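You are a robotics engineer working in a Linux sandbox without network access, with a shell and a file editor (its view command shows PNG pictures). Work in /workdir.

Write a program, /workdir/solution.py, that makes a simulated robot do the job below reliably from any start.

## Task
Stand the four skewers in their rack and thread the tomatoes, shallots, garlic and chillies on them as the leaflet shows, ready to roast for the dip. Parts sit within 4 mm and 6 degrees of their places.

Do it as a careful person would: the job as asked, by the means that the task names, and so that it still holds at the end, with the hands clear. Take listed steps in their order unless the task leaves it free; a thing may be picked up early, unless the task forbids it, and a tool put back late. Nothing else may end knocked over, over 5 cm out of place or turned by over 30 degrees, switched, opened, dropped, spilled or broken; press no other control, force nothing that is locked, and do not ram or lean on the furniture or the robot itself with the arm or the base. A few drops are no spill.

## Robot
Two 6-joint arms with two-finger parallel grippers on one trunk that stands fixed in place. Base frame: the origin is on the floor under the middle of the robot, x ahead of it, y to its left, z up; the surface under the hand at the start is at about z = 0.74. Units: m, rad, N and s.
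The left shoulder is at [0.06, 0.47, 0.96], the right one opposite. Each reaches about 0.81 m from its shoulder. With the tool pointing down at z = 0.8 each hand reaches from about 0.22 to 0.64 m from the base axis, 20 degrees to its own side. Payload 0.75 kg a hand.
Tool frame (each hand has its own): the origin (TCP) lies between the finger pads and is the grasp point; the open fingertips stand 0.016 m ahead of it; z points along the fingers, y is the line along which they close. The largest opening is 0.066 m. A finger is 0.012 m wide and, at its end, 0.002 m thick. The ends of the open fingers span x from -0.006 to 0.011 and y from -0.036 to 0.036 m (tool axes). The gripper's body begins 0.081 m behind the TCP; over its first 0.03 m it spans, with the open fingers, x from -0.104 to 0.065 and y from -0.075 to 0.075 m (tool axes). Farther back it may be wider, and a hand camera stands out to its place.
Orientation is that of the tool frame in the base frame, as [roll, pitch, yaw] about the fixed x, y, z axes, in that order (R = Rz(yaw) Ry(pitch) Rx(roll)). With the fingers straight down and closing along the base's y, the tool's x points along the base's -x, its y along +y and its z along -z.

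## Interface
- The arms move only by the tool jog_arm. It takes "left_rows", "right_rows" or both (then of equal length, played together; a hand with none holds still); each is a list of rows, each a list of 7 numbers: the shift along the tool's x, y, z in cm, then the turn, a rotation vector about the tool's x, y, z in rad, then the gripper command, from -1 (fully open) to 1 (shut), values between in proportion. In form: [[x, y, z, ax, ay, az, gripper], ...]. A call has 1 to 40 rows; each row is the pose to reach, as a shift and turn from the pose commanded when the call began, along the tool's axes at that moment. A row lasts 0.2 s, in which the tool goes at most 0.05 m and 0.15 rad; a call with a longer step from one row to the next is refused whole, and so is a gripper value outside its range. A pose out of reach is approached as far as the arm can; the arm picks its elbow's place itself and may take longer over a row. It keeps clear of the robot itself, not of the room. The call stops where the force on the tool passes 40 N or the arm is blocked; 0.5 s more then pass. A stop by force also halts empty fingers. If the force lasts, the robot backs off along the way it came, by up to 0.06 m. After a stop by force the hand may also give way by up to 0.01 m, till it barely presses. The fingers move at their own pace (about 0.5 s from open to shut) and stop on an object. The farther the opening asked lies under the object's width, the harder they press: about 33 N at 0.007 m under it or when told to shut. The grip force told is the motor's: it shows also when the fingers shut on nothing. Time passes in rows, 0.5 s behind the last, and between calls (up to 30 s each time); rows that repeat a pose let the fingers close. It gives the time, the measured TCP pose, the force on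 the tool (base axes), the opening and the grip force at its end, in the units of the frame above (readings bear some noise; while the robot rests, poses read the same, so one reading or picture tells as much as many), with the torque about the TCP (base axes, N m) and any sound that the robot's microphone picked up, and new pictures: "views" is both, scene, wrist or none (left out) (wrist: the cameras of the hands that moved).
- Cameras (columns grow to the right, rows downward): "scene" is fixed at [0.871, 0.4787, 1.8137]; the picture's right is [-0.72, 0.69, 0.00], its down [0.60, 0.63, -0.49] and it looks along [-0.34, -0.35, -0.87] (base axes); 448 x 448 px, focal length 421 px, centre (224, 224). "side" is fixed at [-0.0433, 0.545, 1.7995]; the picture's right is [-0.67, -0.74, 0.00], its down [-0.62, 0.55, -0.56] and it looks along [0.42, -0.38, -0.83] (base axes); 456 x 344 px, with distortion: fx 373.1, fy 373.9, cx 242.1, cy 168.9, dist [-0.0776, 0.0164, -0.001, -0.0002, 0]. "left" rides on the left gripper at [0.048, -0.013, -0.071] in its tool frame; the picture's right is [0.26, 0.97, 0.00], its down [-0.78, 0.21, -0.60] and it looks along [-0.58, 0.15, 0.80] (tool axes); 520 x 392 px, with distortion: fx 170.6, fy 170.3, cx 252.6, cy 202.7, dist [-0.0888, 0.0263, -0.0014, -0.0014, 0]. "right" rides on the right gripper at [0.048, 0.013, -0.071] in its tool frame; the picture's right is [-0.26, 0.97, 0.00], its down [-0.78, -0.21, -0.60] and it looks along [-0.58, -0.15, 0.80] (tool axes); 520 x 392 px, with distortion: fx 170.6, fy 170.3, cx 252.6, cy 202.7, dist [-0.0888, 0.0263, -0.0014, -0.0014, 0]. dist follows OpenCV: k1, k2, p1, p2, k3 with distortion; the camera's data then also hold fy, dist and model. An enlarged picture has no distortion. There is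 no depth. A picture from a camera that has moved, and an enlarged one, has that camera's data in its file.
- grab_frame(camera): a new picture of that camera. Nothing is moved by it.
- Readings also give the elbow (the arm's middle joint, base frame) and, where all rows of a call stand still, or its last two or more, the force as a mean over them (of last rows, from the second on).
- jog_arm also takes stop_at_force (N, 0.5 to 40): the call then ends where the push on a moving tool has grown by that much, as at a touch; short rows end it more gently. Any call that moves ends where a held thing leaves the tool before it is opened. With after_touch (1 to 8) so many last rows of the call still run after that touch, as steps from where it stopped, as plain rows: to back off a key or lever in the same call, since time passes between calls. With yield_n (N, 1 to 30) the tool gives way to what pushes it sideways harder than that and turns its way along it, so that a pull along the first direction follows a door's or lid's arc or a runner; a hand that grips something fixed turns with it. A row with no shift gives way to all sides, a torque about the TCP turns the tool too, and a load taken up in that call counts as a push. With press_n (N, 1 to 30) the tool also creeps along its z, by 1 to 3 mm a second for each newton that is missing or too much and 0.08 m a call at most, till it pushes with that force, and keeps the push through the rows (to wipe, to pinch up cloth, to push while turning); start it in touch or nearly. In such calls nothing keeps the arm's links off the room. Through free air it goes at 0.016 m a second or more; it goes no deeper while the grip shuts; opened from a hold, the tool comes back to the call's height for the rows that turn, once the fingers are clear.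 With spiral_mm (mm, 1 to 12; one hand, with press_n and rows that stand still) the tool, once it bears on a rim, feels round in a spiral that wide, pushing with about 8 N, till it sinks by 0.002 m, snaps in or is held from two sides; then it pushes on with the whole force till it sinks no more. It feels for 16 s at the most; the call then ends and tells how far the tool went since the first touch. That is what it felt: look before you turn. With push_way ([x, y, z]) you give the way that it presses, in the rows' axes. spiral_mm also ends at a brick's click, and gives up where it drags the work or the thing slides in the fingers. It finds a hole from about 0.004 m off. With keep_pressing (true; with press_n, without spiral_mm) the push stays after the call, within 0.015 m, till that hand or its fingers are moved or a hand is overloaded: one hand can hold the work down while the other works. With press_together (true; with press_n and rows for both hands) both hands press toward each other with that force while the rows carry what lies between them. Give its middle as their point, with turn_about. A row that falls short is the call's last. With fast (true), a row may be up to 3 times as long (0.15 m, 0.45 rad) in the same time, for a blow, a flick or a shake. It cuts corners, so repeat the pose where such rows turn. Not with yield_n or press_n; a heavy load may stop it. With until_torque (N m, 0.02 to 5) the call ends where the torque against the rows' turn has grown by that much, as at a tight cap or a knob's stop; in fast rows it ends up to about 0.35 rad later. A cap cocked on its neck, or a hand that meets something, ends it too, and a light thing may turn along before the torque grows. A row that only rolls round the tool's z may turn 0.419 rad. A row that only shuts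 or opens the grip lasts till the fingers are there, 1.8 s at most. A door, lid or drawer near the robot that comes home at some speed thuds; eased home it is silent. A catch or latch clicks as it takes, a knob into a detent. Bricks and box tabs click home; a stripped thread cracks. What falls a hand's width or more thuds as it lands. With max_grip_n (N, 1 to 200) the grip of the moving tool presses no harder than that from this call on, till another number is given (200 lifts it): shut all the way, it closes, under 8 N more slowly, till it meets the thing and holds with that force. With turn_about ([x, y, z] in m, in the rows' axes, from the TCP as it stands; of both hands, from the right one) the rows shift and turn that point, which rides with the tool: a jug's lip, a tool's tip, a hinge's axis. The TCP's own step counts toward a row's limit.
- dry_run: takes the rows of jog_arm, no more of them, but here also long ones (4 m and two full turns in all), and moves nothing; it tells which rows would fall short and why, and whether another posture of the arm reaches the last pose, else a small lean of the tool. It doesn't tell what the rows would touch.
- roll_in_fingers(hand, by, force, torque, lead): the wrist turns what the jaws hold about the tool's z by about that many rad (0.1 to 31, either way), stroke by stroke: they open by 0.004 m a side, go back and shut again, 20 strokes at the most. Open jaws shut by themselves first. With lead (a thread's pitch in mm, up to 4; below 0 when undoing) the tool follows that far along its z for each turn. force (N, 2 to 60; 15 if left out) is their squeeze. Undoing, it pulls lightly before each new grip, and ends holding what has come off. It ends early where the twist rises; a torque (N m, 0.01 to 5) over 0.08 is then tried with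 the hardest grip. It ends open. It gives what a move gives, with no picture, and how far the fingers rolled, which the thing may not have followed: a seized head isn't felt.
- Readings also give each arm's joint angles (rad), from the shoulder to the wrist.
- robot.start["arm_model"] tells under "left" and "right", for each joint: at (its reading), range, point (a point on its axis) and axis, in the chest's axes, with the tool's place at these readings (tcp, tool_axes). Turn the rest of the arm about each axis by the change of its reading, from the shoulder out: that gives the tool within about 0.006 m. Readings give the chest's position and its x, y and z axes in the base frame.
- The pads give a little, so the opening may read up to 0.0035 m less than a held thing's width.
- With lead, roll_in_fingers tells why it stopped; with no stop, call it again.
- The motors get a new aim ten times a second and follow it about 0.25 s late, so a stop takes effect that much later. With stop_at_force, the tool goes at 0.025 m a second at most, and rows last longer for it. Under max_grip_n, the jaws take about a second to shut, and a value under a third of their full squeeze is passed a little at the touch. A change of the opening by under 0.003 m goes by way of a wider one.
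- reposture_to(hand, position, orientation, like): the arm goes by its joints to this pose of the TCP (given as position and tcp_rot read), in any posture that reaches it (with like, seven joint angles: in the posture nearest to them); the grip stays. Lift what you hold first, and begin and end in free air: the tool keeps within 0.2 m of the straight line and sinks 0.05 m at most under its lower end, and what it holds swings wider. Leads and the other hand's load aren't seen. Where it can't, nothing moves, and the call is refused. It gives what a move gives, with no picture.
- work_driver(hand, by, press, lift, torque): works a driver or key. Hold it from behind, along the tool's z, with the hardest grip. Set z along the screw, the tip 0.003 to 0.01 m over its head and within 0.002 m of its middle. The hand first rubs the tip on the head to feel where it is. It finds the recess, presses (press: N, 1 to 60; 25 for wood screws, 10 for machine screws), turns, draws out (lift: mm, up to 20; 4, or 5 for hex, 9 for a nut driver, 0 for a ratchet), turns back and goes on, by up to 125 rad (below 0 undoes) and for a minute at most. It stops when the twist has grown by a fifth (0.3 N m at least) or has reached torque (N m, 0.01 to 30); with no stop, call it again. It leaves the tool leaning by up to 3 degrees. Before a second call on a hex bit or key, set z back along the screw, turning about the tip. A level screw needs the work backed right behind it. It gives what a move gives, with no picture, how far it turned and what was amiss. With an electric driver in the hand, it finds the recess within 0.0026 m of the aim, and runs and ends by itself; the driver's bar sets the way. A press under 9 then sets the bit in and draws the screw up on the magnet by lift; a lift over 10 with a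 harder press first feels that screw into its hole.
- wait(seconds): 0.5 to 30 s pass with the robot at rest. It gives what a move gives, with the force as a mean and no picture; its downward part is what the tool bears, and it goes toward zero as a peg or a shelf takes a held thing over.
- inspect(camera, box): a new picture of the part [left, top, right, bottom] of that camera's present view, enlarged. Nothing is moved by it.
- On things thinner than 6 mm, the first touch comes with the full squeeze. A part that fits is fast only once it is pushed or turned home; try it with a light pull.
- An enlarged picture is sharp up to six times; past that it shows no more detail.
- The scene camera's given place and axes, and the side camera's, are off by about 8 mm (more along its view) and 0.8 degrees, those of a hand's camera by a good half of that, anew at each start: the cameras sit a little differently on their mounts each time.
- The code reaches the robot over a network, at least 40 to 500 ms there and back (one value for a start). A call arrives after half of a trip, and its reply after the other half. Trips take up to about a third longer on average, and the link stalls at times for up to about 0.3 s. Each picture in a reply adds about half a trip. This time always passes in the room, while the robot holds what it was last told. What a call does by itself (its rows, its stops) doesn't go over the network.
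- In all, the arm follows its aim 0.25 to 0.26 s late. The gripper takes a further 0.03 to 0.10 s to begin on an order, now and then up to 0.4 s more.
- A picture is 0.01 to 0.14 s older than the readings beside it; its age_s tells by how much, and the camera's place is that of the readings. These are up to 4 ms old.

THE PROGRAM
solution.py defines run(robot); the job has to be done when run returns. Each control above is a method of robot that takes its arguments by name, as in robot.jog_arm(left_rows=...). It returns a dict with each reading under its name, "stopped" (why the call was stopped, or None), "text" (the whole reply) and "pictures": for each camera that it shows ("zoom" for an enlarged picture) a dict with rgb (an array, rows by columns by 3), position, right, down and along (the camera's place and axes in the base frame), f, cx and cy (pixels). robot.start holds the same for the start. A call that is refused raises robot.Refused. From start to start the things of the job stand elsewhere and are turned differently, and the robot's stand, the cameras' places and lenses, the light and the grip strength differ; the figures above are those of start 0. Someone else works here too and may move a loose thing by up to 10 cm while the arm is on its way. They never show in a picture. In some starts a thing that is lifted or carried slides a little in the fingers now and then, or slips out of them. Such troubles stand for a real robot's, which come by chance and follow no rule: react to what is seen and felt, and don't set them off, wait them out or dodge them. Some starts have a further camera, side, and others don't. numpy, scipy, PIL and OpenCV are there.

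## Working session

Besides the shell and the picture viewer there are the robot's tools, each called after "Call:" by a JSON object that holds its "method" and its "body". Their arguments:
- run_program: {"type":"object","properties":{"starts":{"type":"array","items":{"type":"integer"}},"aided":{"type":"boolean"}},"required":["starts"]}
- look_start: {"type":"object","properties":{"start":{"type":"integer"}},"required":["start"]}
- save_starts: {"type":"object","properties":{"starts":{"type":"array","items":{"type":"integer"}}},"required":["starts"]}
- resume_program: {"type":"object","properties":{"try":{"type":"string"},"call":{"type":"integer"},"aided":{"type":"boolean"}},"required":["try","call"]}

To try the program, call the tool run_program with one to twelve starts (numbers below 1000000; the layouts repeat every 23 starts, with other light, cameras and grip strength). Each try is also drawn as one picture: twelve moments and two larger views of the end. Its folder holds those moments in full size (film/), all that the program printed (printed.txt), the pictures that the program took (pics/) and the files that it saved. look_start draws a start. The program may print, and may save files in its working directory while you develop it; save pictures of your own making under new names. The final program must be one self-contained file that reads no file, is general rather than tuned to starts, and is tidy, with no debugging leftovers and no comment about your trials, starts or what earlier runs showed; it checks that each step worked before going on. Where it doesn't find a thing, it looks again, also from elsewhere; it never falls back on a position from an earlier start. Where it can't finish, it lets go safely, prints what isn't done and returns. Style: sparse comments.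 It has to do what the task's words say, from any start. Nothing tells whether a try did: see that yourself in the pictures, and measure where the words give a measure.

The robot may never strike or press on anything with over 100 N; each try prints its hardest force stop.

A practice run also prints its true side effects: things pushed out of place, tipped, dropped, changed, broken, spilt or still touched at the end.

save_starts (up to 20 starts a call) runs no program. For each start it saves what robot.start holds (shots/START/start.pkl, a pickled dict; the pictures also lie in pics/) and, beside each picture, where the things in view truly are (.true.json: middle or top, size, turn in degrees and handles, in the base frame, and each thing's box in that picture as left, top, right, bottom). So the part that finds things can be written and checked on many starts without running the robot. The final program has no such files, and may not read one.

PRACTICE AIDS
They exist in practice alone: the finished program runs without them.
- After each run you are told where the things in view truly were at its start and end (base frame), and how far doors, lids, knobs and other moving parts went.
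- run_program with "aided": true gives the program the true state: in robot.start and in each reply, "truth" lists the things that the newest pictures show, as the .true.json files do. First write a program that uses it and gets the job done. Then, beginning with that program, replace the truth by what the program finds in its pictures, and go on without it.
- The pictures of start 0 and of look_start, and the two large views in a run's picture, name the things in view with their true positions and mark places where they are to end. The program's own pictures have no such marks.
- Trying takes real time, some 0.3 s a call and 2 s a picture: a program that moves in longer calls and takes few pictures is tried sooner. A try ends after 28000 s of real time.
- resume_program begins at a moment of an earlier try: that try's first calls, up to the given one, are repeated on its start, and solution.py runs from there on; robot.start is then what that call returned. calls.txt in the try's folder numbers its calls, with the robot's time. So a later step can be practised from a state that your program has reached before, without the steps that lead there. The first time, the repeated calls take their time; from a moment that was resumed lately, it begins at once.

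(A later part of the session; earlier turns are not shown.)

```bash
cd /workdir && cat parts/70_plan.py
```

```text
AZIMUTHS, TILTS = rad(np.arange(0, 360, 10)), rad([-12, 0, 10, 20, 28, 35, 42, 50])
AZIMUTH, TILT = lattice(AZIMUTHS, TILTS).T
HOVER, SWEEP = 0.045, 0.014
LEAN, HALF_TIPPED = rad(25), np.cos(rad(66))
Grips = namedtuple('Grips', 'pose width cost nudge')
Grip = namedtuple('Grip', 'cost arm pose widest opening use sweep')
Goal = namedtuple('Goal', 'point yaw lift skewer')
DIRECT, INDIRECT, NUDGE = 'direct', 'indirect', 'nudge'


def grips_of(thing):
    """Tool poses in a thing's own frame, the width that each grips, how poor a grip it is,
    and whether it is only fit to nudge the thing into line with the fingers."""
    kind = thing.kind
    tilt = 1.3 * TILT + rad(50) if thing.fallen() else TILT
    axes = tool_axes(AZIMUTH, tilt)
    depth = min(kind.half - 0.0025, 0.009) / (np.abs(np.cos(tilt)) + np.abs(np.sin(tilt)))
    if kind.pointed and thing.pose.axes[2, 2] < HALF_TIPPED:
        depth = 0.4 * depth
    pad = np.c_[0.003 + np.sign(tilt) * np.maximum(0.006 - depth, 0), 0 * depth, 0.016 - depth]
    point = kind.grip * UP - (axes @ pad[..., None])[..., 0]
    along, across = kind.points @ heading(AZIMUTH).T, kind.points @ heading(AZIMUTH + np.pi / 2).T
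    width = 2 * (np.abs(across) * (np.abs(along) < 0.013)).max(0)
    askew = np.abs(wrap(AZIMUTH, np.pi))
    cost = np.where(kind.pointed & (askew > rad(55)), np.inf, kind.fussy * np.sin(2 * askew) ** 2)
    if kind is SKEWER:
        cost += 0.6 * (tilt / rad(40)) ** 2 + 4 * ramp(tilt, rad(20), 0) + 30 * (axes[..., 1] @ thing.pose.axes[2]) ** 2
    else:
        cost += 1.5 * (tilt / rad(40)) ** 2 + 3 * ramp(tilt, rad(36), rad(50))
    grips = Grips(Pose(point, axes), width, cost, kind.pointed & (askew > rad(15)))
    return leaning_grips(thing, grips) if thing.tipped else grips


def leaning_grips(thing, grips):
    """Grips on a tipped vegetable: leaning towards the side that is to come up, or square to its flat faces."""
    own, side = thing.pose.axes, thing.next_up()
    lean = np.arccos(own[2] @ side)
    if thing.kind.pointed and np.cos(lean) < HALF_TIPPED:
        lean = wrap(lean, np.pi / 2)
    lean = np.clip(lean, -LEAN, LEAN)
    frame = expm(unit(np.cross(UP, own @ side)) * lean) @ rot(2, np.arctan2(own[1, 0], own[0, 0]))
    point, axes = carry((np.zeros(3), frame), grips.pose)
    corners = np.repeat(lattice([-0.003, 0.009], [-1, 1], [0.016])[None], len(TILT), 0)
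    corners[..., 1] *= grips.width[:, None] / 2 + 0.006
    sunk = (thing.kind.points @ own[2]).min() - point[:, 2] - (corners * axes[:, None, 2]).sum(-1).min(-1)
    point = point + axes[..., 2] * (np.maximum(sunk, 0) / np.minimum(axes[:, 2, 2], -0.3))[:, None]
    pose = carry((np.zeros(3), own.T), (point, axes))
    return grips._replace(pose=pose, cost=0.5 * grips.cost + 300 * np.maximum(sunk, 0))


def pick_from(pose, index):
    return Pose(pose[0][index], pose[1][index])


def effort(arm, pose, lift, opening, beads, shutting=False):
    """How hard it is to come down to each of these tool poses from that much higher."""
    spare = np.minimum(arm.spare(*pose), arm.spare(*lifted(pose, lift)))
    cost = np.where(spare > 0.15, 4 * ramp(spare, 1, 0.15) ** 2, np.inf)
    near = np.flatnonzero(spare > 0.15)
    pose, opening = pick_from(pose, near), np.broadcast_to(opening, len(spare))[near]
    gap = np.min([clearance(arm, lifted(pose, height), opening, beads, None, shutting) + 0.1 * height
                  for height in np.linspace(0, np.max(lift), int(np.max(lift) / 0.04) + 1)], 0)
    cost[near] += 2 * (np.maximum(0.012 - gap, 0) / 0.012) ** 2 + 15 * ramp(gap, 0.002, -0.002)
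    for posture in arm.shunned:
        cost[near] += 2 * np.exp(-(norm(arm.joints(*pose) - posture) / 0.35) ** 2)
    return cost


def pick_effort(scene, arm, thing):
    """The effort of each grip on a thing where it is, and the opening to come down with."""
    beads = scene.obstacles([thing] + (scene.stack(thing.socket) if thing.socket is not None else []))
    grips = grips_of(thing)
    pose = carry(thing.pose, grips.pose)
    margins = np.array([0.008] if thing.tipped else [0.018, 0.008])
    costs = [effort(arm, pose, HOVER, grips.width + margin, beads, True) + 0.008 / margin for margin in margins]
    return np.min(costs, 0) + grips.cost, grips.width + margins[np.argmin(costs, 0)]


def sweep_poses(scene, thing, pose, side):
    """Where a finger slips in between a thing and a rim, and where it has pushed the thing clear."""
    way = side * unit(pose.axes[..., 1] * [1, 1, 0])
    height = max(TABLE + RIM - 0.005 + thing.kind.half - thing.point[2], 0)
    length = np.clip((thing.point[0] - scene.front + 0.02) / np.maximum(-way[..., :1], 1e-6), 0.004, SWEEP)
    return Pose(pose.point + 0.0028 * way + height * UP, pose.axes), Pose(pose.point + length * way, pose.axes)


def sweep_effort(scene, arm, thing, side):
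    grips, beads = grips_of(thing), scene.obstacles([thing])
    pose = carry(thing.pose, grips.pose)
    first, last = sweep_poses(scene, thing, pose, side)
    openings = grips.width + 0.008
    tall = beads[beads[:, 2] + beads[:, 3] > TABLE + RIM + 0.0045]
    costs = effort(arm, first, HOVER, openings, tall), effort(arm, last, HOVER, openings, beads, True)
    curtailed = norm(last.point - pose.point) < SWEEP - 1e-6
    return np.max(costs, 0) + grips.cost + np.where(curtailed, np.where(grips.nudge, np.inf, 1), 2 * grips.nudge), openings


def goal_yaws(kind, goal):
    return AZIMUTHS if not kind.period else goal.yaw + np.arange(0, 6, kind.period)


def shortfall(goal, pose):
    """How far above its goal a vegetable has to be let go for the skewer's tip to clear the palm."""
    if goal.skewer is None:
        return np.zeros(pose.point.shape[:-1])
    tip = goal.skewer.point + SKEWER.length * UP
    return np.maximum(((pose.point - tip) * pose.axes[..., 2]).sum(-1) - 0.074, 0) / -pose.axes[..., 2, 2]


def goal_effort(scene, arm, thing, goal, pose, width):
    beads = scene.obstacles([thing] + (scene.stack(goal.skewer.socket) if goal.skewer else []))
    short = shortfall(goal, pose)
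    level = pose.axes[..., 2, 2] > -0.4
    return effort(arm, lifted(pose, short), goal.lift - short, width + 0.012, beads) + 50 * short + 30 * level


def put_effort(scene, arm, thing, goal):
    """The effort of bringing a thing to its goal with each grip."""
    grips = grips_of(thing)
    pose = carry(Pose(goal.point, rot(2, goal.yaw)), grips.pose)
    cost = goal_effort(scene, arm, thing, goal, pose, grips.width).reshape(len(AZIMUTHS), -1)
    turns = np.round((goal_yaws(thing.kind, goal) - goal.yaw) / AZIMUTHS[1]).astype(int)
    return np.min([np.roll(cost, -turn, 0) for turn in turns], 0).ravel()


def free_places(scene, arms, thing, keep_off=(), enough=0.04):
    """Places with room for a vegetable, those first that both arms reach."""
    kind, beads = thing.kind, scene.obstacles([thing])
    points = lattice(np.arange(scene.front + 0.02, 0.6, 0.02), np.arange(-0.3, 0.45, 0.02), [0.0])
    room = (norm(points[:, None, :2] - beads[:, :2]) - beads[:, 3]).min(-1) - kind.reach
    room = np.minimum(room, points[:, 0] - scene.front + 0.02)
    for place in [scene.rack, *keep_off]:
        room = np.minimum(room, beyond(place, RACK_SIZE, points) - kind.reach - 0.01)
    far = np.max([norm((points - arm.base)[:, :2]) for arm in arms], 0)
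    chosen = []
    for k in np.argsort(far - np.minimum(room / enough, 1) * enough ** 2 / 0.04):
        if room[k] > 0.012 and len(chosen) < 24 and all(norm(points[k] - p) > 0.035 for p in chosen):
            chosen.append(points[k])
    if not chosen:
        raise Trouble('no free place to lay a %s down' % kind.name)
    return chosen + scene.floor(np.array(chosen))[:, None] * UP


class Stops:
    """Free places to lay a vegetable down on its way, and the effort of each grip at each heading there."""

    def __init__(self, scene, arms, thing, keep_off=()):
        grips, beads = grips_of(thing), scene.obstacles([thing])
        self.points = free_places(scene, arms, thing, keep_off) + (thing.kind is not SKEWER) * thing.kind.half * UP
        self.costs = {}
        for arm in arms:
            cost = np.array([effort(arm, Pose(point + grips.pose.point, grips.pose.axes), HOVER,
                                    grips.width.min() + 0.02, beads) for point in self.points])
            cost = cost.reshape(len(cost), len(AZIMUTHS), -1)
            turned = np.stack([np.roll(cost, -turn, 1) for turn in range(len(AZIMUTHS))], 1)
            self.costs[arm] = turned.reshape(len(cost), len(AZIMUTHS), -1)


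def onward(scene, arms, thing, goal, stops):
    """For each stop and heading, the effort of taking the thing up again and to its goal."""
    grips = grips_of(thing)
    extra = np.where(grips.nudge, np.inf, grips.cost)
    if goal is None:
        return np.minimum((stops.costs[arms[0]] + extra).min(-1), 5)
    return np.min([(stops.costs[arm] + extra + put_effort(scene, arm, thing, goal)).min(-1) for arm in arms], 0)


def best_grip(thing, arm, costs, openings, use, sweep=0):
    grips, k = grips_of(thing), costs.argmin()
    width = grips.width.min() if thing.kind.pointed and not grips.nudge[k] else grips.width[k]
    return Grip(costs[k], arm, pick_from(grips.pose, k), width + 0.0015, openings[k], NUDGE if grips.nudge[k] else use, sweep)


def cheapest(options):
    return min(options, key=lambda option: option.cost)


def choose_grip(scene, arms, thing, goal, keep_off=()):
    """The best grip on a thing: one that takes it straight to its goal or to a stop,
    that nudges it into line, or that sweeps it off a rim."""
    kind, loose, nudge = thing.kind, thing.socket is None, grips_of(thing).nudge
    picks = [(arm, *pick_effort(scene, arm, thing)) for arm in arms]
    easiest = min((costs + 3 * nudge).min() for _, costs, _ in picks) + 12 * thing.hemmed
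    if kind.pointed and loose and easiest > 4:
        sweep = cheapest(best_grip(thing, arm, *sweep_effort(scene, arm, thing, side), INDIRECT, side)
                         for arm in arms for side in (-1, 1))
        if sweep.cost + 2.5 < easiest:
            return sweep
    options = [best_grip(thing, arm, np.where(nudge & loose, costs + 7, np.inf), openings, NUDGE)
               for arm, costs, openings in picks]
    picks = [(arm, np.where(nudge, np.inf, costs), openings) for arm, costs, openings in picks]
    if thing.tipped or thing.fallen():
        options += [best_grip(thing, arm, costs + 5 * thing.fallen(), openings, INDIRECT) for arm, costs, openings in picks]
    if goal and not thing.tipped:
        options += [best_grip(thing, arm, costs + put_effort(scene, arm, thing, goal), openings, DIRECT)
                    for arm, costs, openings in picks]
    if kind is not SKEWER and not thing.tipped and cheapest(options).cost > 5:
        stops = Stops(scene, arms, thing, keep_off)
        rest = onward(scene, arms, thing, goal, stops)[..., None]
        options += [best_grip(thing, arm, costs + (stops.costs[arm] + rest).min((0, 1)) + 4, openings, INDIRECT)
                    for arm, costs, openings in picks]
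    if cheapest(options).cost > 45:
        raise Trouble('no way to bring a %s to its place' % kind.name)
    return cheapest(options)


def choose_stop(scene, arms, arm, goal, keep_off=()):
    """Where to lay down what the arm holds."""
    thing = arm.load
    stops = Stops(scene, arms, thing, keep_off)
    rest = onward(scene, arms, thing, goal, stops)
    places = Pose(np.repeat(stops.points, len(AZIMUTHS), 0), np.tile(rot(2, AZIMUTHS), (len(stops.points), 1, 1)))
    cost = effort(arm, carry(places, invert(arm.hold)), HOVER, arm.width + 0.016, scene.obstacles([thing]))
    best = np.argmin(cost + np.minimum(rest, 100).ravel())
    if not np.isfinite(cost[best]):
        raise Trouble('no place in reach to lay a %s down' % thing.kind.name)
    return Goal(places.point[best], yaw_of(places.axes[best]), HOVER, None)


def choose_righting(scene, arms, arm, side, keep_off=()):
    """The tool pose that lays the load down in the open with that side as far up as may be."""
    thing = arm.load
    tilt, lean = rad(lattice(np.arange(-35, 46, 5), np.arange(-50, 51, 5))).T
    own = tool_axes(0.0, tilt, lean) @ arm.hold.axes
    miss = np.arccos(np.clip(own[:, 2] @ side, -1, 1))
    cost = 12 * miss + 2 * (tilt ** 2 + lean ** 2) + 8 * thing.kind.pointed * np.abs(own[:, 2, 0])
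    best = np.argsort(cost)[[0, 1, 2, 4, 8, 16, 32]]
    places = free_places(scene, arms, thing, keep_off, 0.08)[::2]
    k, azimuth, place = lattice(best, np.arange(len(AZIMUTHS)), np.arange(len(places))).T
    axes = rot(2, AZIMUTHS[azimuth]) @ own[k]
    lowest = np.r_[thing.kind.points, moved(np.concatenate(fingers(arm.width)[::2]), invert(arm.hold))]
    points = places[place] - (axes[:, 2] @ lowest.T).min(-1)[:, None] * UP
    poses = carry((points, axes), invert(arm.hold))
    radial = (unit((points - arm.base) * [1, 1, 0]) * unit(poses.axes[..., 1] * [1, 1, 0])).sum(-1)
    cost = cost[k] + 0.1 * place + 12 * thing.kind.pointed * radial ** 2
    cost += effort(arm, poses, HOVER, arm.width + 0.01, scene.obstacles([thing]))
    if not np.isfinite(cost.min()):
        raise Trouble('no place in reach to set a %s upright' % thing.kind.name)
    note('  righting', np.degrees([tilt, lean, miss])[:, k[cost.argmin()]], points[cost.argmin()], radial[cost.argmin()], cost.min())  # dev
    return pick_from(poses, cost.argmin())


def choose_turn(scene, arms, arm):
    """The tool pose that lays a fallen skewer down in the open with its tip towards the arm."""
    skewer = arm.load
    places = free_places(scene, arms, skewer, (), 0.08)
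    place, turn = lattice(np.arange(len(places)), np.arange(-2, 3)).T
    yaws = np.arctan2(*(arm.base - places[place]).T[1::-1]) + 0.4 * turn
    axes = rot(2, yaws - np.arctan2(*skewer.pose.axes[1::-1, 2])) @ skewer.pose.axes
    feet = places[place] - SKEWER.grip * heading(yaws) - (axes[:, 2] @ SKEWER.disc.T).min(-1)[:, None] * UP
    poses = carry((feet, axes), invert(arm.hold))
    beads = scene.obstacles([skewer])
    gaps = clearance(arm, lifted(poses, 0.01), 0.02, beads, moved(SKEWER.beads, arm.hold))
    cost = effort(arm, poses, HOVER, 0.02, beads) + 0.3 * turn ** 2 + 0.1 * place + 10 * ramp(gaps, 0.008, 0)
    if not np.isfinite(cost.min()):
        raise Trouble('no place in reach to turn a skewer round')
    return pick_from(poses, cost.argmin())


def rack_efforts(scene, arms, points, yaws):
    """How awkward the sockets of racks at these places are for threading (left) and for skewers (right)."""
    sockets = points[:, None] * [1, 1, 0] + SOCKETS[:, :1] * heading(yaws)[:, None]
    left, right = arms
    outward = np.arctan2(*(sockets - right.base)[..., 1::-1].transpose(2, 0, 1))
    along = (yaws + TIP_ANGLE if scene.mounted() else tip_heading(yaws))[:, None] + 0 * outward
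    total = 0
    for arm, azimuth, tilts, heights in ((left, along, (0, 10, 20, 28, 35), (0.87, 0.945)),
                                         (right, outward, (20, 28, 35, 42, 50), (0.825, 0.875))):
        costs = []
        for tilt in tilts:
            axes = tool_axes(azimuth, rad(tilt))
            spare = np.min([arm.spare(sockets + z * UP, axes) for z in heights], 0)
            beyond_reach = np.maximum(norm(sockets + heights[1] * UP - HAND * axes[..., 2] - arm.base) - 0.6, 0)
            costs.append(8 * ramp(spare, 1.1, 0.3) ** 2 + 150 * beyond_reach + 1.2 * ((tilt - tilts[0]) / 30) ** 2)
        total = total + np.min(costs, 0).sum(-1)
    return total


Drag = namedtuple('Drag', 'cost arm grip way blocking')


def dragged(rack, arms, shifts, steps=10):
    """The ways of a rack drawn by points that far along it; it trails like a cart."""
    grips = rack.point + arms[:, None] * heading(rack.yaw)
    yaws = [np.full(len(arms), rack.yaw)]
    for _ in range(steps):
        across = (shifts * heading(yaws[-1] + np.pi / 2)).sum(-1) / steps
        yaws.append(yaws[-1] + across * arms / (arms ** 2 + 0.08 ** 2))
    yaws = np.array(yaws).T
    grips = grips[:, None] + shifts[:, None] * np.linspace(0, 1, steps + 1)[:, None]
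    return grips - arms[:, None, None] * heading(yaws), yaws


def rack_grip(scene, arms, along, way):
    """The best grip on that socket for drawing the rack that way."""
    axes = tool_axes(AZIMUTH, TILT)
    grips = Pose([along, 0, SOCKET_TOP - 0.008] - axes @ [0.003, 0, 0.008], axes)
    beads = scene.obstacles([t for t in scene.loose(*KINDS) if beyond(way[0], RACK_SIZE, t.point) > 0.06]
                            + scene.mounted(), rack=False)
    aboard = [moved(t.kind.beads, t.pose) for t in scene.mounted()]
    ends = [carry(upright(place), grips) for place in way[::5]]
    pull = unit(ends[-1].point - ends[0].point)
    cost = (TILT / rad(40)) ** 2 + 1.5 * (1 - (ends[1].axes[..., 1] * pull).sum(-1) ** 2)
    costs = [cost + np.max([effort(arm, end, HOVER, 0.05, np.concatenate([beads] + aboard * (end is ends[0])))
                            for end in ends], 0) for arm in arms]
    side, index = np.unravel_index(np.argmin(costs), np.shape(costs))
    return costs[side][index], arms[side], pick_from(grips, index)


def choose_drag(scene, arms):
    """The drag that best brings the rack into both arms' reach, or None if it stands well."""
    rack = scene.rack
    along, x, y = lattice(SOCKETS[:, 0], *[np.arange(-0.18, 0.181, 0.015)] * 2).T
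    points, yaws = dragged(rack, along, np.c_[x, y, 0 * x])
    edge = rim(RACK_SIZE, 0, 0, 0)[::4, :3]
    outlines = points[:, ::2, None] + edge @ rot(2, -yaws[:, ::2])
    room = np.minimum(scene.over_trays(outlines), outlines[..., 0] - scene.front + 0.03).min(-1)
    free = np.flatnonzero(room[:, 1:].min(-1) > min(room[0, 0] - 0.001, 0.012))
    costs = rack_efforts(scene, arms, points[free, -1], yaws[free, -1]) + 8 * np.hypot(x, y)[free] + 3
    loose = scene.loose(*KINDS)
    spots = np.array([t.point for t in loose]).reshape(-1, 3)
    local = ((spots - points[free, :, None]) @ rot(2, yaws[free]))
    hit = outside(local, RACK_SIZE).min(1) < np.array([t.kind.reach + 0.008 for t in loose])
    costs += 1.5 * hit.sum(-1)
    as_is = rack_efforts(scene, arms, rack.point[None], np.array([rack.yaw]))[0]
    best = Drag(as_is - 6 * bool(scene.mounted()), None, None, None, None)
    for k in np.argsort(costs)[:60]:
        if costs[k] < best.cost:
            way = [Place(*place) for place in zip(points[free[k]], yaws[free[k]])]
            cost, arm, grip = rack_grip(scene, arms, along[free[k]], way)
            if costs[k] + cost < best.cost:
                best = Drag(costs[k] + cost, arm, grip, way, [t for t, h in zip(loose, hit[k]) if h])
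    note('  drag cost', best.cost)  # dev
    return best if best.arm else None


def vantage(scene, arm, point, height, near, insistence, sights):
    """A tool pose at that height that views a point along one of the sights, not far from the joint angles near."""
    axes = tool_axes(*lattice(AZIMUTHS, rad([-45, -32, -20, -10, 0, 15, 30, 45])).T)
    eye, sight = axes @ arm.eye()[0], axes @ unit(np.array([-0.14, 0, 1]))
    pose = Pose(point - eye - sight * (point[2] - height - eye[:, 2:]) / sight[:, 2:], axes)
    cost = (effort(arm, pose, 0, WIDEST, scene.obstacles([arm.load]))
            + insistence * (1 - (sight @ np.transpose(sights)).max(-1)) + 0.5 * norm(arm.joints(*pose) - near)
            + 60 * bool(arm.load) * np.maximum(scene.front - pose.point[:, 0], 0))
    if not np.isfinite(cost.min()):
        raise Trouble('a place is out of sight of the %s hand' % arm.side)
    return pick_from(pose, cost.argmin())


def asides(arm, pose):
    """Two poses in reach beside this one, from which the load does not hide what is under it."""
    ahead = np.arctan2(-pose.axes[0, 1], pose.axes[1, 1])
    radius, turn = lattice([0.035, 0.024], rad(np.arange(-90, 91, 30))).T
    points = pose.point + radius[:, None] * heading(ahead + turn) + 0.004 * UP
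    spare = arm.spare(points, pose.axes)
    good = points[spare >= min(max(arm.spare(*pose) - 0.15, 0.1), 0.85, np.sort(spare)[-2])]
    pair = np.unravel_index(norm(good - good[:, None]).argmax(), (len(good), len(good)))
    return [Pose(good[k], pose.axes) for k in pair]


def raised(arm, pose, height, spare=1):
    """The pose taken up to that height, and drawn in as far as the arm's reach asks."""
    point = pose.point + max(height - pose.point[2], 0) * UP
    inward = unit((arm.base - point + HAND * pose.axes[:, 2]) * [1, 1, 0])
    points = point + np.arange(0, 0.15, 0.005)[:, None] * inward
    spare = np.minimum(arm.spare(points, pose.axes), min(arm.spare(*pose), spare) - 1e-6)
    return Pose(points[spare.argmax()], pose.axes)


def route(scene, arm, goal, opening):
    """A clear joint path: up, across and down."""
    start = arm.pose()
    beads = scene.obstacles([arm.load])
    load = moved(arm.load.kind.beads, arm.hold) if arm.load else None
    best = -np.inf, None
    for height in (0, 0.85, 0.9, 0.95, 0.99, 1.03, 1.08):
        up, down = (arm.line(*raised(arm, end, height), start=end) for end in (start, goal))
        a, b = up[-1], down[-1]
        across = np.linspace(a, b, int(max(np.abs(b - a) / [0.06, 0.06, 0.06, 0.12, 0.12, 0.12])) + 2)
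        path = np.clip(np.r_[up[1:], across, down[-2::-1]], JOINT_MIN, JOINT_MAX)
        poses = arm.pose(np.r_[[arm.q], path])
        gaps = clearance(arm, poses, opening, beads, load)
        wanted = np.min([gaps[k] + 0.25 * norm(poses.point - poses.point[k]) for k in (0, -1)], 0)
        dip = poses.point[:, 2].min() - min(start.point[2], goal.point[2], 0.85) + 0.005
        margin = min((gaps - np.minimum(wanted, 0.025)).min() + 0.002, dip)
        if margin > best[0]:
            best = margin, path
        if margin > 0:
            break
    return best[1]
```

```bash
cd /workdir && cat dev/drop.py dev/exp4.py dev/ed.py dev/lg.sh; ls runs | tail -20
```

```text
_DROP = []
_follow = Arm.follow
def _dropping(self, path):
    """Lets the load go part of the way through a carry, unknown to the program."""
    if self.load and self.load.kind.name in _DROP and 'travel' in _by() and len(path) > 5 and self.load.socket is None:
        _DROP.remove(self.load.kind.name)
        k = 2 + int(self.reply['clock'] * 100) % (len(path) - 3)
        _follow(self, path[:k])
        note('DROP', self.load.kind.name, self.load.point)
        load, hold, self.load = self.load, self.hold, None
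        self.set_opening(self.width + 0.012); self.opening = 0
        self.load, self.hold = load, hold
        if load.point[2] < 0.83 and load.kind is SKEWER: self.load = None; self.opening = self.width; self.move(*lifted(self.pose(), 0.06)); self.opening = 0; self.load = load
        path = path[k:]
    _follow(self, path)
Arm.follow = _dropping

_adv = Job.advance
def _until_skewers(self):
    n = len(self.scene.mounted())
    if not hasattr(self, '_plan'): self._plan = [0, 3] if int(self.arms[0].reply['clock'] * 10) % 2 else [1, 3]
    if self._plan and n >= self._plan[0] and not _DROP and self.scene_seen and not (self.active and self.active.load):
        self._plan.pop(0); _DROP.append('skewer')
    if n >= 4 or (n >= 1 and not self.scene.loose(SKEWER) and self.searches >= 2 and self.scene_seen): return False
    return _adv(self)
Job.advance = _until_skewers
Job.left_undone = lambda self: ['%d skewers' % len(self.scene.mounted())]
def sub(f,a,b,n=1):
    f='/workdir/parts/'+[x for x in __import__('os').listdir('/workdir/parts') if x.startswith(f)][0]
    s=open(f).read(); assert s.count(a)>=1,(f,a); open(f,'w').write(s.replace(a,b) if n==0 else s.replace(a,b,n))
def swap(f,start,end,b):
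    f='/workdir/parts/'+[x for x in __import__('os').listdir('/workdir/parts') if x.startswith(f)][0]
    s=open(f).read(); i=s.index(start); j=s.index(end,i+1) if end else len(s); open(f,'w').write(s[:i]+b+s[j:])
#!/bin/sh
# lg.sh RUN FROM TO
awk -v a=$2 -v b=$3 '$1>=a && $1<=b' runs/$1/log.txt | sed 's/  */ /g; s/0\.0\b/0/g' | cut -c1-${4:-150}
024_start51
024_start52
024_start53
024_start54
025_start0
025_start1
025_start2
025_start3
025_start4
025_start5
025_start6
025_start7
026_start0
026_start10
026_start2
026_start5
026_start6
026_start7
026_start8
026_start9
```

```bash
cd /workdir && cat parts/*.py dev/rec.py dev/drop.py dev/exp4.py > solution.py && python -c "import solution"
```

```text
(no output)
```

Call:
{"method": "run_program", "body": {"starts": [0,2,5,6,7,8,9,10], "aided": true}}

```text
start 0: the program ran to its end; ended at 664 s after 355 calls; force stops 0; side effects: none; picture: runs/027_start0/film.png
truly, at the start (base frame, m): skewer rack middle [0.518, 0.068, 0.756], turned 1.0 degrees; skewer middle [0.528, -0.174, 0.826], turned -93.0 degrees; skewer middle [0.526, -0.234, 0.826], turned -93.0 degrees; skewer middle [0.523, -0.294, 0.826], turned -93.0 degrees; skewer middle [0.52, -0.354, 0.826], turned -93.0 degrees; small tomato middle [0.356, 0.547, 0.756], turned 93.0 degrees; small tomato middle [0.615, 0.573, 0.756], turned -161.0 degrees; small tomato middle [0.583, 0.329, 0.761], turned 130.0 degrees; small tomato middle [0.472, 0.278, 0.761], turned -63.0 degrees; shallot middle [0.32, 0.465, 0.758], turned -168.0 degrees; shallot middle [0.337, 0.128, 0.753], turned 10.0 degrees; shallot middle [0.461, 0.433, 0.758], turned 179.0 degrees; shallot middle [0.308, 0.185, 0.753], turned -10.0 degrees; garlic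 clove middle [0.317, -0.044, 0.748], turned -136.0 degrees; garlic clove middle [0.669, 0.266, 0.748], turned -86.0 degrees; garlic clove middle [0.676, 0.403, 0.748], turned -43.0 degrees
truly, at the end (base frame, m): skewer rack middle [0.408, 0.067, 0.756], turned 8.0 degrees; skewer middle [0.512, 0.081, 0.829], turned -8.0 degrees; skewer middle [0.443, 0.072, 0.829], turned -51.0 degrees; skewer middle [0.374, 0.063, 0.829], turned 16.0 degrees; skewer middle [0.304, 0.053, 0.829], turned -93.0 degrees; small tomato middle [0.356, 0.547, 0.756], turned 93.0 degrees; small tomato middle [0.615, 0.573, 0.756], turned -161.0 degrees; small tomato middle [0.583, 0.329, 0.761], turned 130.0 degrees; small tomato middle [0.472, 0.278, 0.761], turned -63.0 degrees; shallot middle [0.32, 0.465, 0.758], turned -168.0 degrees; shallot middle [0.337, 0.128, 0.753], turned 10.0 degrees; shallot middle [0.461, 0.433, 0.758], turned 179.0 degrees; shallot middle [0.308, 0.185, 0.753], turned -10.0 degrees; garlic clove middle [0.317, -0.044, 0.748], turned -136.0 degrees; garlic clove middle [0.669, 0.266, 0.748], turned -86.0 degrees; garlic clove middle [0.676, 0.403, 0.748], turned -43.0 degrees
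Not done: 4 skewers
troubles 2

start 2: the program ran to its end; ended at 889 s after 445 calls; force stops 0; side effects: none; picture: runs/027_start2/film.png
truly, at the start (base frame, m): skewer rack middle [0.416, 0.027, 0.756], turned 166.0 degrees; skewer middle [0.533, -0.217, 0.826], turned -83.0 degrees; skewer middle [0.54, -0.276, 0.826], turned -83.0 degrees; skewer middle [0.548, -0.336, 0.826], turned -83.0 degrees; skewer middle [0.556, -0.395, 0.826], turned -83.0 degrees; small tomato middle [0.323, 0.49, 0.756], turned 49.0 degrees; small tomato middle [0.472, 0.532, 0.756], turned -79.0 degrees; small tomato middle [0.65, 0.159, 0.756], turned -69.0 degrees; small tomato middle [0.332, 0.375, 0.761], turned 148.0 degrees; shallot middle [0.395, 0.206, 0.758], turned -8.0 degrees; shallot middle [0.432, 0.256, 0.758], turned 81.0 degrees; shallot middle [0.661, 0.487, 0.753], turned 152.0 degrees; shallot middle [0.482, 0.302, 0.758], turned -144.0 degrees; garlic clove middle [0.266, 0.318, 0.748], turned -17.0 degrees; garlic clove middle [0.268, 0.4, 0.748], turned -72.0 degrees; garlic clove middle [0.489, 0.379, 0.753], turned 132.0 degrees
truly, at the end (base frame, m): skewer rack middle [0.414, 0.08, 0.756], turned -175.0 degrees; skewer middle [0.519, 0.089, 0.829], turned -39.0 degrees; skewer middle [0.449, 0.083, 0.829], turned -103.0 degrees; skewer middle [0.38, 0.077, 0.829], turned -64.0 degrees; skewer middle [0.31, 0.071, 0.829], turned -72.0 degrees; small tomato middle [0.323, 0.49, 0.756], turned 49.0 degrees; small tomato middle [0.472, 0.532, 0.756], turned -79.0 degrees; small tomato middle [0.65, 0.159, 0.756], turned -69.0 degrees; small tomato middle [0.332, 0.375, 0.761], turned 148.0 degrees; shallot middle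 [0.395, 0.206, 0.758], turned -8.0 degrees; shallot middle [0.432, 0.256, 0.758], turned 81.0 degrees; shallot middle [0.661, 0.487, 0.753], turned 152.0 degrees; shallot middle [0.482, 0.302, 0.758], turned -144.0 degrees; garlic clove middle [0.266, 0.318, 0.748], turned -17.0 degrees; garlic clove middle [0.268, 0.4, 0.748], turned -72.0 degrees; garlic clove middle [0.489, 0.379, 0.753], turned 132.0 degrees
Not done: 4 skewers
troubles 3

start 5: the program ran to its end; ended at 836 s after 436 calls; force stops 0; side effects: none; picture: runs/027_start5/film.png
truly, at the start (base frame, m): skewer rack middle [0.561, 0.021, 0.756], turned 9.0 degrees; skewer middle [0.572, -0.119, 0.826], turned -87.0 degrees; skewer middle [0.576, -0.179, 0.826], turned -87.0 degrees; skewer middle [0.579, -0.239, 0.826], turned -87.0 degrees; skewer middle [0.582, -0.298, 0.826], turned -87.0 degrees; small tomato middle [0.361, 0.248, 0.756], turned -7.0 degrees; small tomato middle [0.583, 0.581, 0.756], turned 70.0 degrees; small tomato middle [0.756, 0.346, 0.756], turned -88.0 degrees; small tomato middle [0.369, 0.575, 0.756], turned -114.0 degrees; shallot middle [0.524, 0.183, 0.753], turned -162.0 degrees; shallot middle [0.364, 0.179, 0.753], turned 171.0 degrees; shallot middle [0.667, 0.153, 0.753], turned -114.0 degrees; shallot middle [0.659, 0.331, 0.758], turned -3.0 degrees; garlic clove middle [0.468, 0.335, 0.753], turned 78.0 degrees; garlic clove middle [0.424, 0.179, 0.748], turned -140.0 degrees; garlic clove middle [0.444, 0.414, 0.753], turned 78.0 degrees
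truly, at the end (base frame, m): skewer rack middle [0.459, 0.044, 0.756], turned 25.0 degrees; skewer middle [0.427, 0.029, 0.829], turned 6.0 degrees; skewer middle [0.363, -0.001, 0.829], turned 4.0 degrees; skewer middle [0.554, 0.089, 0.829], turned -42.0 degrees; skewer middle [0.49, 0.058, 0.829], turned 15.0 degrees; small tomato middle [0.361, 0.248, 0.756], turned -7.0 degrees; small tomato middle [0.583, 0.581, 0.756], turned 70.0 degrees; small tomato middle [0.756, 0.346, 0.756], turned -88.0 degrees; small tomato middle [0.369, 0.575, 0.756], turned -114.0 degrees; shallot middle [0.524, 0.183, 0.753], turned -162.0 degrees; shallot middle [0.364, 0.179, 0.753], turned 171.0 degrees; shallot middle [0.667, 0.153, 0.753], turned -114.0 degrees; shallot middle [0.659, 0.331, 0.758], turned -3.0 degrees; garlic clove middle [0.468, 0.335, 0.753], turned 78.0 degrees; garlic clove middle [0.424, 0.179, 0.748], turned -140.0 degrees; garlic clove middle [0.444, 0.414, 0.753], turned 78.0 degrees
Not done: 4 skewers
troubles 2

start 6: the program ran to its end; ended at 1178 s after 516 calls; force stops 0; side effects: none; picture: runs/027_start6/film.png
truly, at the start (base frame, m): skewer rack middle [0.542, 0.049, 0.756], turned -92.0 degrees; skewer middle [0.587, -0.195, 0.826], turned -91.0 degrees; skewer middle [0.586, -0.255, 0.826], turned -91.0 degrees; skewer middle [0.584, -0.315, 0.826], turned -91.0 degrees; skewer middle [0.583, -0.375, 0.826], turned -91.0 degrees; small tomato middle [0.544, 0.459, 0.761], turned 153.0 degrees; small tomato middle [0.602, 0.591, 0.756], turned 1.0 degrees; small tomato middle [0.627, 0.454, 0.761], turned -132.0 degrees; small tomato middle [0.687, 0.21, 0.756], turned -34.0 degrees; shallot middle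 [0.551, 0.371, 0.758], turned -88.0 degrees; shallot middle [0.655, 0.115, 0.753], turned 27.0 degrees; shallot middle [0.386, 0.1, 0.753], turned 69.0 degrees; shallot middle [0.531, 0.302, 0.758], turned 96.0 degrees; garlic clove middle [0.345, -0.02, 0.748], turned -114.0 degrees; garlic clove middle [0.447, 0.084, 0.748], turned -158.0 degrees; garlic clove middle [0.333, 0.125, 0.748], turned -132.0 degrees
truly, at the end (base frame, m): skewer rack middle [0.463, 0.017, 0.756], turned -124.0 degrees; skewer middle [0.443, -0.012, 0.829], turned 50.0 degrees; skewer middle [0.522, 0.103, 0.829], turned 164.0 degrees; skewer middle [0.483, 0.046, 0.829], turned -42.0 degrees; skewer middle [0.386, -0.07, 0.776], turned 171.0 degrees; small tomato middle [0.544, 0.459, 0.761], turned 153.0 degrees; small tomato middle [0.602, 0.591, 0.756], turned 1.0 degrees; small tomato middle [0.627, 0.454, 0.761], turned -132.0 degrees; small tomato middle [0.687, 0.21, 0.756], turned -34.0 degrees; shallot middle [0.551, 0.371, 0.758], turned -88.0 degrees; shallot middle [0.655, 0.115, 0.753], turned 27.0 degrees; shallot middle [0.386, 0.1, 0.753], turned 69.0 degrees; shallot middle [0.531, 0.302, 0.758], turned 96.0 degrees; garlic clove middle [0.345, -0.02, 0.748], turned -114.0 degrees; garlic clove middle [0.44, 0.086, 0.748], turned -146.0 degrees; garlic clove middle [0.333, 0.125, 0.748], turned -132.0 degrees
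Not done: 3 skewers
troubles 3

start 7: the program ran to its end; ended at 663 s after 344 calls; force stops 0; side effects: none; picture: runs/027_start7/film.png
truly, at the start (base frame, m): skewer rack middle [0.475, 0.12, 0.756], turned -173.0 degrees; skewer middle [0.582, -0.11, 0.826], turned -90.0 degrees; skewer middle [0.582, -0.17, 0.826], turned -90.0 degrees; skewer middle [0.582, -0.23, 0.826], turned -90.0 degrees; skewer middle [0.582, -0.29, 0.826], turned -90.0 degrees; small tomato middle [0.486, 0.599, 0.756], turned -3.0 degrees; small tomato middle [0.36, 0.496, 0.761], turned 26.0 degrees; small tomato middle [0.316, 0.425, 0.756], turned 165.0 degrees; small tomato middle [0.696, 0.3, 0.757], turned -129.0 degrees; shallot middle [0.633, 0.354, 0.758], turned 4.0 degrees; shallot middle [0.647, 0.422, 0.758], turned 88.0 degrees; shallot middle [0.544, 0.253, 0.753], turned -132.0 degrees; shallot middle [0.61, 0.256, 0.753], turned -92.0 degrees; garlic clove middle [0.442, 0.272, 0.748], turned 2.0 degrees; garlic clove middle [0.756, 0.616, 0.748], turned 75.0 degrees; garlic clove middle [0.575, 0.386, 0.753], turned -62.0 degrees
truly, at the end (base frame, m): skewer rack middle [0.471, 0.039, 0.756], turned -154.0 degrees; skewer middle [0.502, 0.055, 0.829], turned -65.0 degrees; skewer middle [0.439, 0.024, 0.829], turned -65.0 degrees; skewer middle [0.376, -0.008, 0.829], turned -51.0 degrees; skewer middle [0.565, 0.086, 0.829], turned -44.0 degrees; small tomato middle [0.486, 0.599, 0.756], turned -3.0 degrees; small tomato middle [0.36, 0.496, 0.761], turned 26.0 degrees; small tomato middle [0.316, 0.425, 0.756], turned 165.0 degrees; small tomato middle [0.696, 0.3, 0.757], turned -129.0 degrees; shallot middle [0.633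, 0.354, 0.758], turned 4.0 degrees; shallot middle [0.647, 0.422, 0.758], turned 88.0 degrees; shallot middle [0.544, 0.253, 0.753], turned -132.0 degrees; shallot middle [0.61, 0.256, 0.753], turned -92.0 degrees; garlic clove middle [0.442, 0.272, 0.748], turned 2.0 degrees; garlic clove middle [0.756, 0.616, 0.748], turned 75.0 degrees; garlic clove middle [0.575, 0.386, 0.753], turned -62.0 degrees
Not done: 4 skewers
troubles 2

start 8: the program ran to its end; ended at 1072 s after 480 calls; force stops 0; side effects: none; picture: runs/027_start8/film.png
truly, at the start (base frame, m): skewer rack middle [0.477, 0.15, 0.756], turned -90.0 degrees; skewer middle [0.527, -0.08, 0.826], turned -90.0 degrees; skewer middle [0.527, -0.14, 0.826], turned -90.0 degrees; skewer middle [0.527, -0.2, 0.826], turned -90.0 degrees; skewer middle [0.527, -0.26, 0.826], turned -90.0 degrees; small tomato middle [0.368, 0.642, 0.756], turned -39.0 degrees; small tomato middle [0.597, 0.309, 0.756], turned 149.0 degrees; small tomato middle [0.357, 0.485, 0.761], turned 161.0 degrees; small tomato middle [0.597, 0.462, 0.761], turned -18.0 degrees; shallot middle [0.578, 0.691, 0.753], turned -174.0 degrees; shallot middle [0.419, 0.47, 0.758], turned -102.0 degrees; shallot middle [0.509, 0.662, 0.753], turned -159.0 degrees; shallot middle [0.31, 0.212, 0.753], turned 104.0 degrees; garlic clove middle [0.388, 0.31, 0.748], turned 171.0 degrees; garlic clove middle [0.292, 0.038, 0.748], turned 42.0 degrees; garlic clove middle [0.592, 0.082, 0.748], turned 76.0 degrees
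truly, at the end (base frame, m): skewer rack middle [0.39, 0.125, 0.756], turned -61.0 degrees; skewer middle [0.537, -0.073, 0.793], turned -74.0 degrees; skewer middle [0.373, 0.156, 0.829], turned 21.0 degrees; skewer middle [0.34, 0.218, 0.829], turned -21.0 degrees; skewer middle [0.407, 0.095, 0.829], turned -68.0 degrees; small tomato middle [0.368, 0.642, 0.756], turned -39.0 degrees; small tomato middle [0.597, 0.309, 0.756], turned 149.0 degrees; small tomato middle [0.357, 0.485, 0.761], turned 161.0 degrees; small tomato middle [0.597, 0.462, 0.761], turned -18.0 degrees; shallot middle [0.578, 0.691, 0.753], turned -174.0 degrees; shallot middle [0.419, 0.47, 0.758], turned -102.0 degrees; shallot middle [0.509, 0.662, 0.753], turned -159.0 degrees; shallot middle [0.327, 0.001, 0.753], turned 90.0 degrees; garlic clove middle [0.388, 0.31, 0.748], turned 171.0 degrees; garlic clove middle [0.292, 0.038, 0.748], turned 42.0 degrees; garlic clove middle [0.592, 0.082, 0.748], turned 76.0 degrees
Not done: 3 skewers
troubles 1

start 9: the program ran to its end; ended at 696 s after 349 calls; force stops 0; side effects: none; picture: runs/027_start9/film.png
truly, at the start (base frame, m): skewer rack middle [0.488, 0.023, 0.756], turned -88.0 degrees; skewer middle [0.527, -0.18, 0.826], turned -90.0 degrees; skewer middle [0.527, -0.24, 0.826], turned -90.0 degrees; skewer middle [0.527, -0.3, 0.826], turned -90.0 degrees; skewer middle [0.527, -0.36, 0.826], turned -90.0 degrees; small tomato middle [0.565, 0.575, 0.756], turned 88.0 degrees; small tomato middle [0.383, 0.169, 0.756], turned 95.0 degrees; small tomato middle [0.403, 0.367, 0.761], turned 41.0 degrees; small tomato middle [0.493, 0.334, 0.761], turned -171.0 degrees; shallot middle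 [0.434, 0.543, 0.753], turned -92.0 degrees; shallot middle [0.704, 0.419, 0.753], turned -33.0 degrees; shallot middle [0.684, 0.32, 0.753], turned 88.0 degrees; shallot middle [0.607, 0.142, 0.753], turned -54.0 degrees; garlic clove middle [0.566, 0.286, 0.753], turned -141.0 degrees; garlic clove middle [0.342, 0.096, 0.748], turned 147.0 degrees; garlic clove middle [0.331, 0.529, 0.748], turned -15.0 degrees
truly, at the end (base frame, m): skewer rack middle [0.431, 0.032, 0.756], turned -108.0 degrees; skewer middle [0.399, -0.068, 0.829], turned 102.0 degrees; skewer middle [0.42, -0.002, 0.829], turned -76.0 degrees; skewer middle [0.441, 0.065, 0.829], turned 130.0 degrees; skewer middle [0.462, 0.131, 0.829], turned -45.0 degrees; small tomato middle [0.565, 0.575, 0.756], turned 88.0 degrees; small tomato middle [0.383, 0.169, 0.756], turned 95.0 degrees; small tomato middle [0.403, 0.367, 0.761], turned 41.0 degrees; small tomato middle [0.493, 0.334, 0.761], turned -171.0 degrees; shallot middle [0.434, 0.543, 0.753], turned -92.0 degrees; shallot middle [0.704, 0.419, 0.753], turned -33.0 degrees; shallot middle [0.684, 0.32, 0.753], turned 88.0 degrees; shallot middle [0.607, 0.142, 0.753], turned -54.0 degrees; garlic clove middle [0.566, 0.286, 0.753], turned -141.0 degrees; garlic clove middle [0.342, 0.096, 0.748], turned 147.0 degrees; garlic clove middle [0.331, 0.529, 0.748], turned -15.0 degrees
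Not done: 4 skewers
troubles 2

start 10: the program ran to its end; ended at 1056 s after 509 calls; force stops 0; side effects: none; picture: runs/027_start10/film.png
truly, at the start (base frame, m): skewer rack middle [0.612, 0.042, 0.756], turned -177.0 degrees; skewer middle [0.631, -0.219, 0.826], turned -95.0 degrees; skewer middle [0.626, -0.278, 0.826], turned -95.0 degrees; skewer middle [0.62, -0.338, 0.826], turned -95.0 degrees; skewer middle [0.615, -0.398, 0.826], turned -95.0 degrees; small tomato middle [0.514, 0.297, 0.761], turned -59.0 degrees; small tomato middle [0.408, 0.421, 0.761], turned -67.0 degrees; small tomato middle [0.676, 0.154, 0.756], turned -139.0 degrees; small tomato middle [0.57, 0.161, 0.756], turned -66.0 degrees; shallot middle [0.416, 0.022, 0.753], turned 123.0 degrees; shallot middle [0.433, 0.142, 0.753], turned -4.0 degrees; shallot middle [0.507, 0.167, 0.753], turned -169.0 degrees; shallot middle [0.527, 0.433, 0.758], turned 79.0 degrees; garlic clove middle [0.61, 0.319, 0.753], turned 52.0 degrees; garlic clove middle [0.735, 0.282, 0.748], turned -118.0 degrees; garlic clove middle [0.587, 0.498, 0.748], turned -108.0 degrees
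truly, at the end (base frame, m): skewer rack middle [0.481, 0.014, 0.756], turned -136.0 degrees; skewer middle [0.651, -0.024, 0.755], turned 174.0 degrees; skewer middle [0.557, 0.086, 0.829], turned -40.0 degrees; skewer middle [0.456, -0.011, 0.829], turned -41.0 degrees; skewer middle [0.506, 0.038, 0.829], turned 119.0 degrees; small tomato middle [0.514, 0.297, 0.761], turned -59.0 degrees; small tomato middle [0.408, 0.421, 0.761], turned -67.0 degrees; small tomato middle [0.676, 0.154, 0.756], turned -139.0 degrees; small tomato middle [0.387, 0.121, 0.756], turned 42.0 degrees; shallot middle [0.387, 0.061, 0.753], turned 1.0 degrees; shallot middle [0.433, 0.142, 0.753], turned -4.0 degrees; shallot middle [0.507, 0.167, 0.753], turned -169.0 degrees; shallot middle [0.527, 0.433, 0.758], turned 79.0 degrees; garlic clove middle [0.61, 0.319, 0.753], turned 52.0 degrees; garlic clove middle [0.735, 0.282, 0.748], turned -118.0 degrees; garlic clove middle [0.587, 0.498, 0.748], turned -108.0 degrees
Gave up: Trouble('no way to bring a skewer to its place')
Not done: 3 skewers
troubles 26
```

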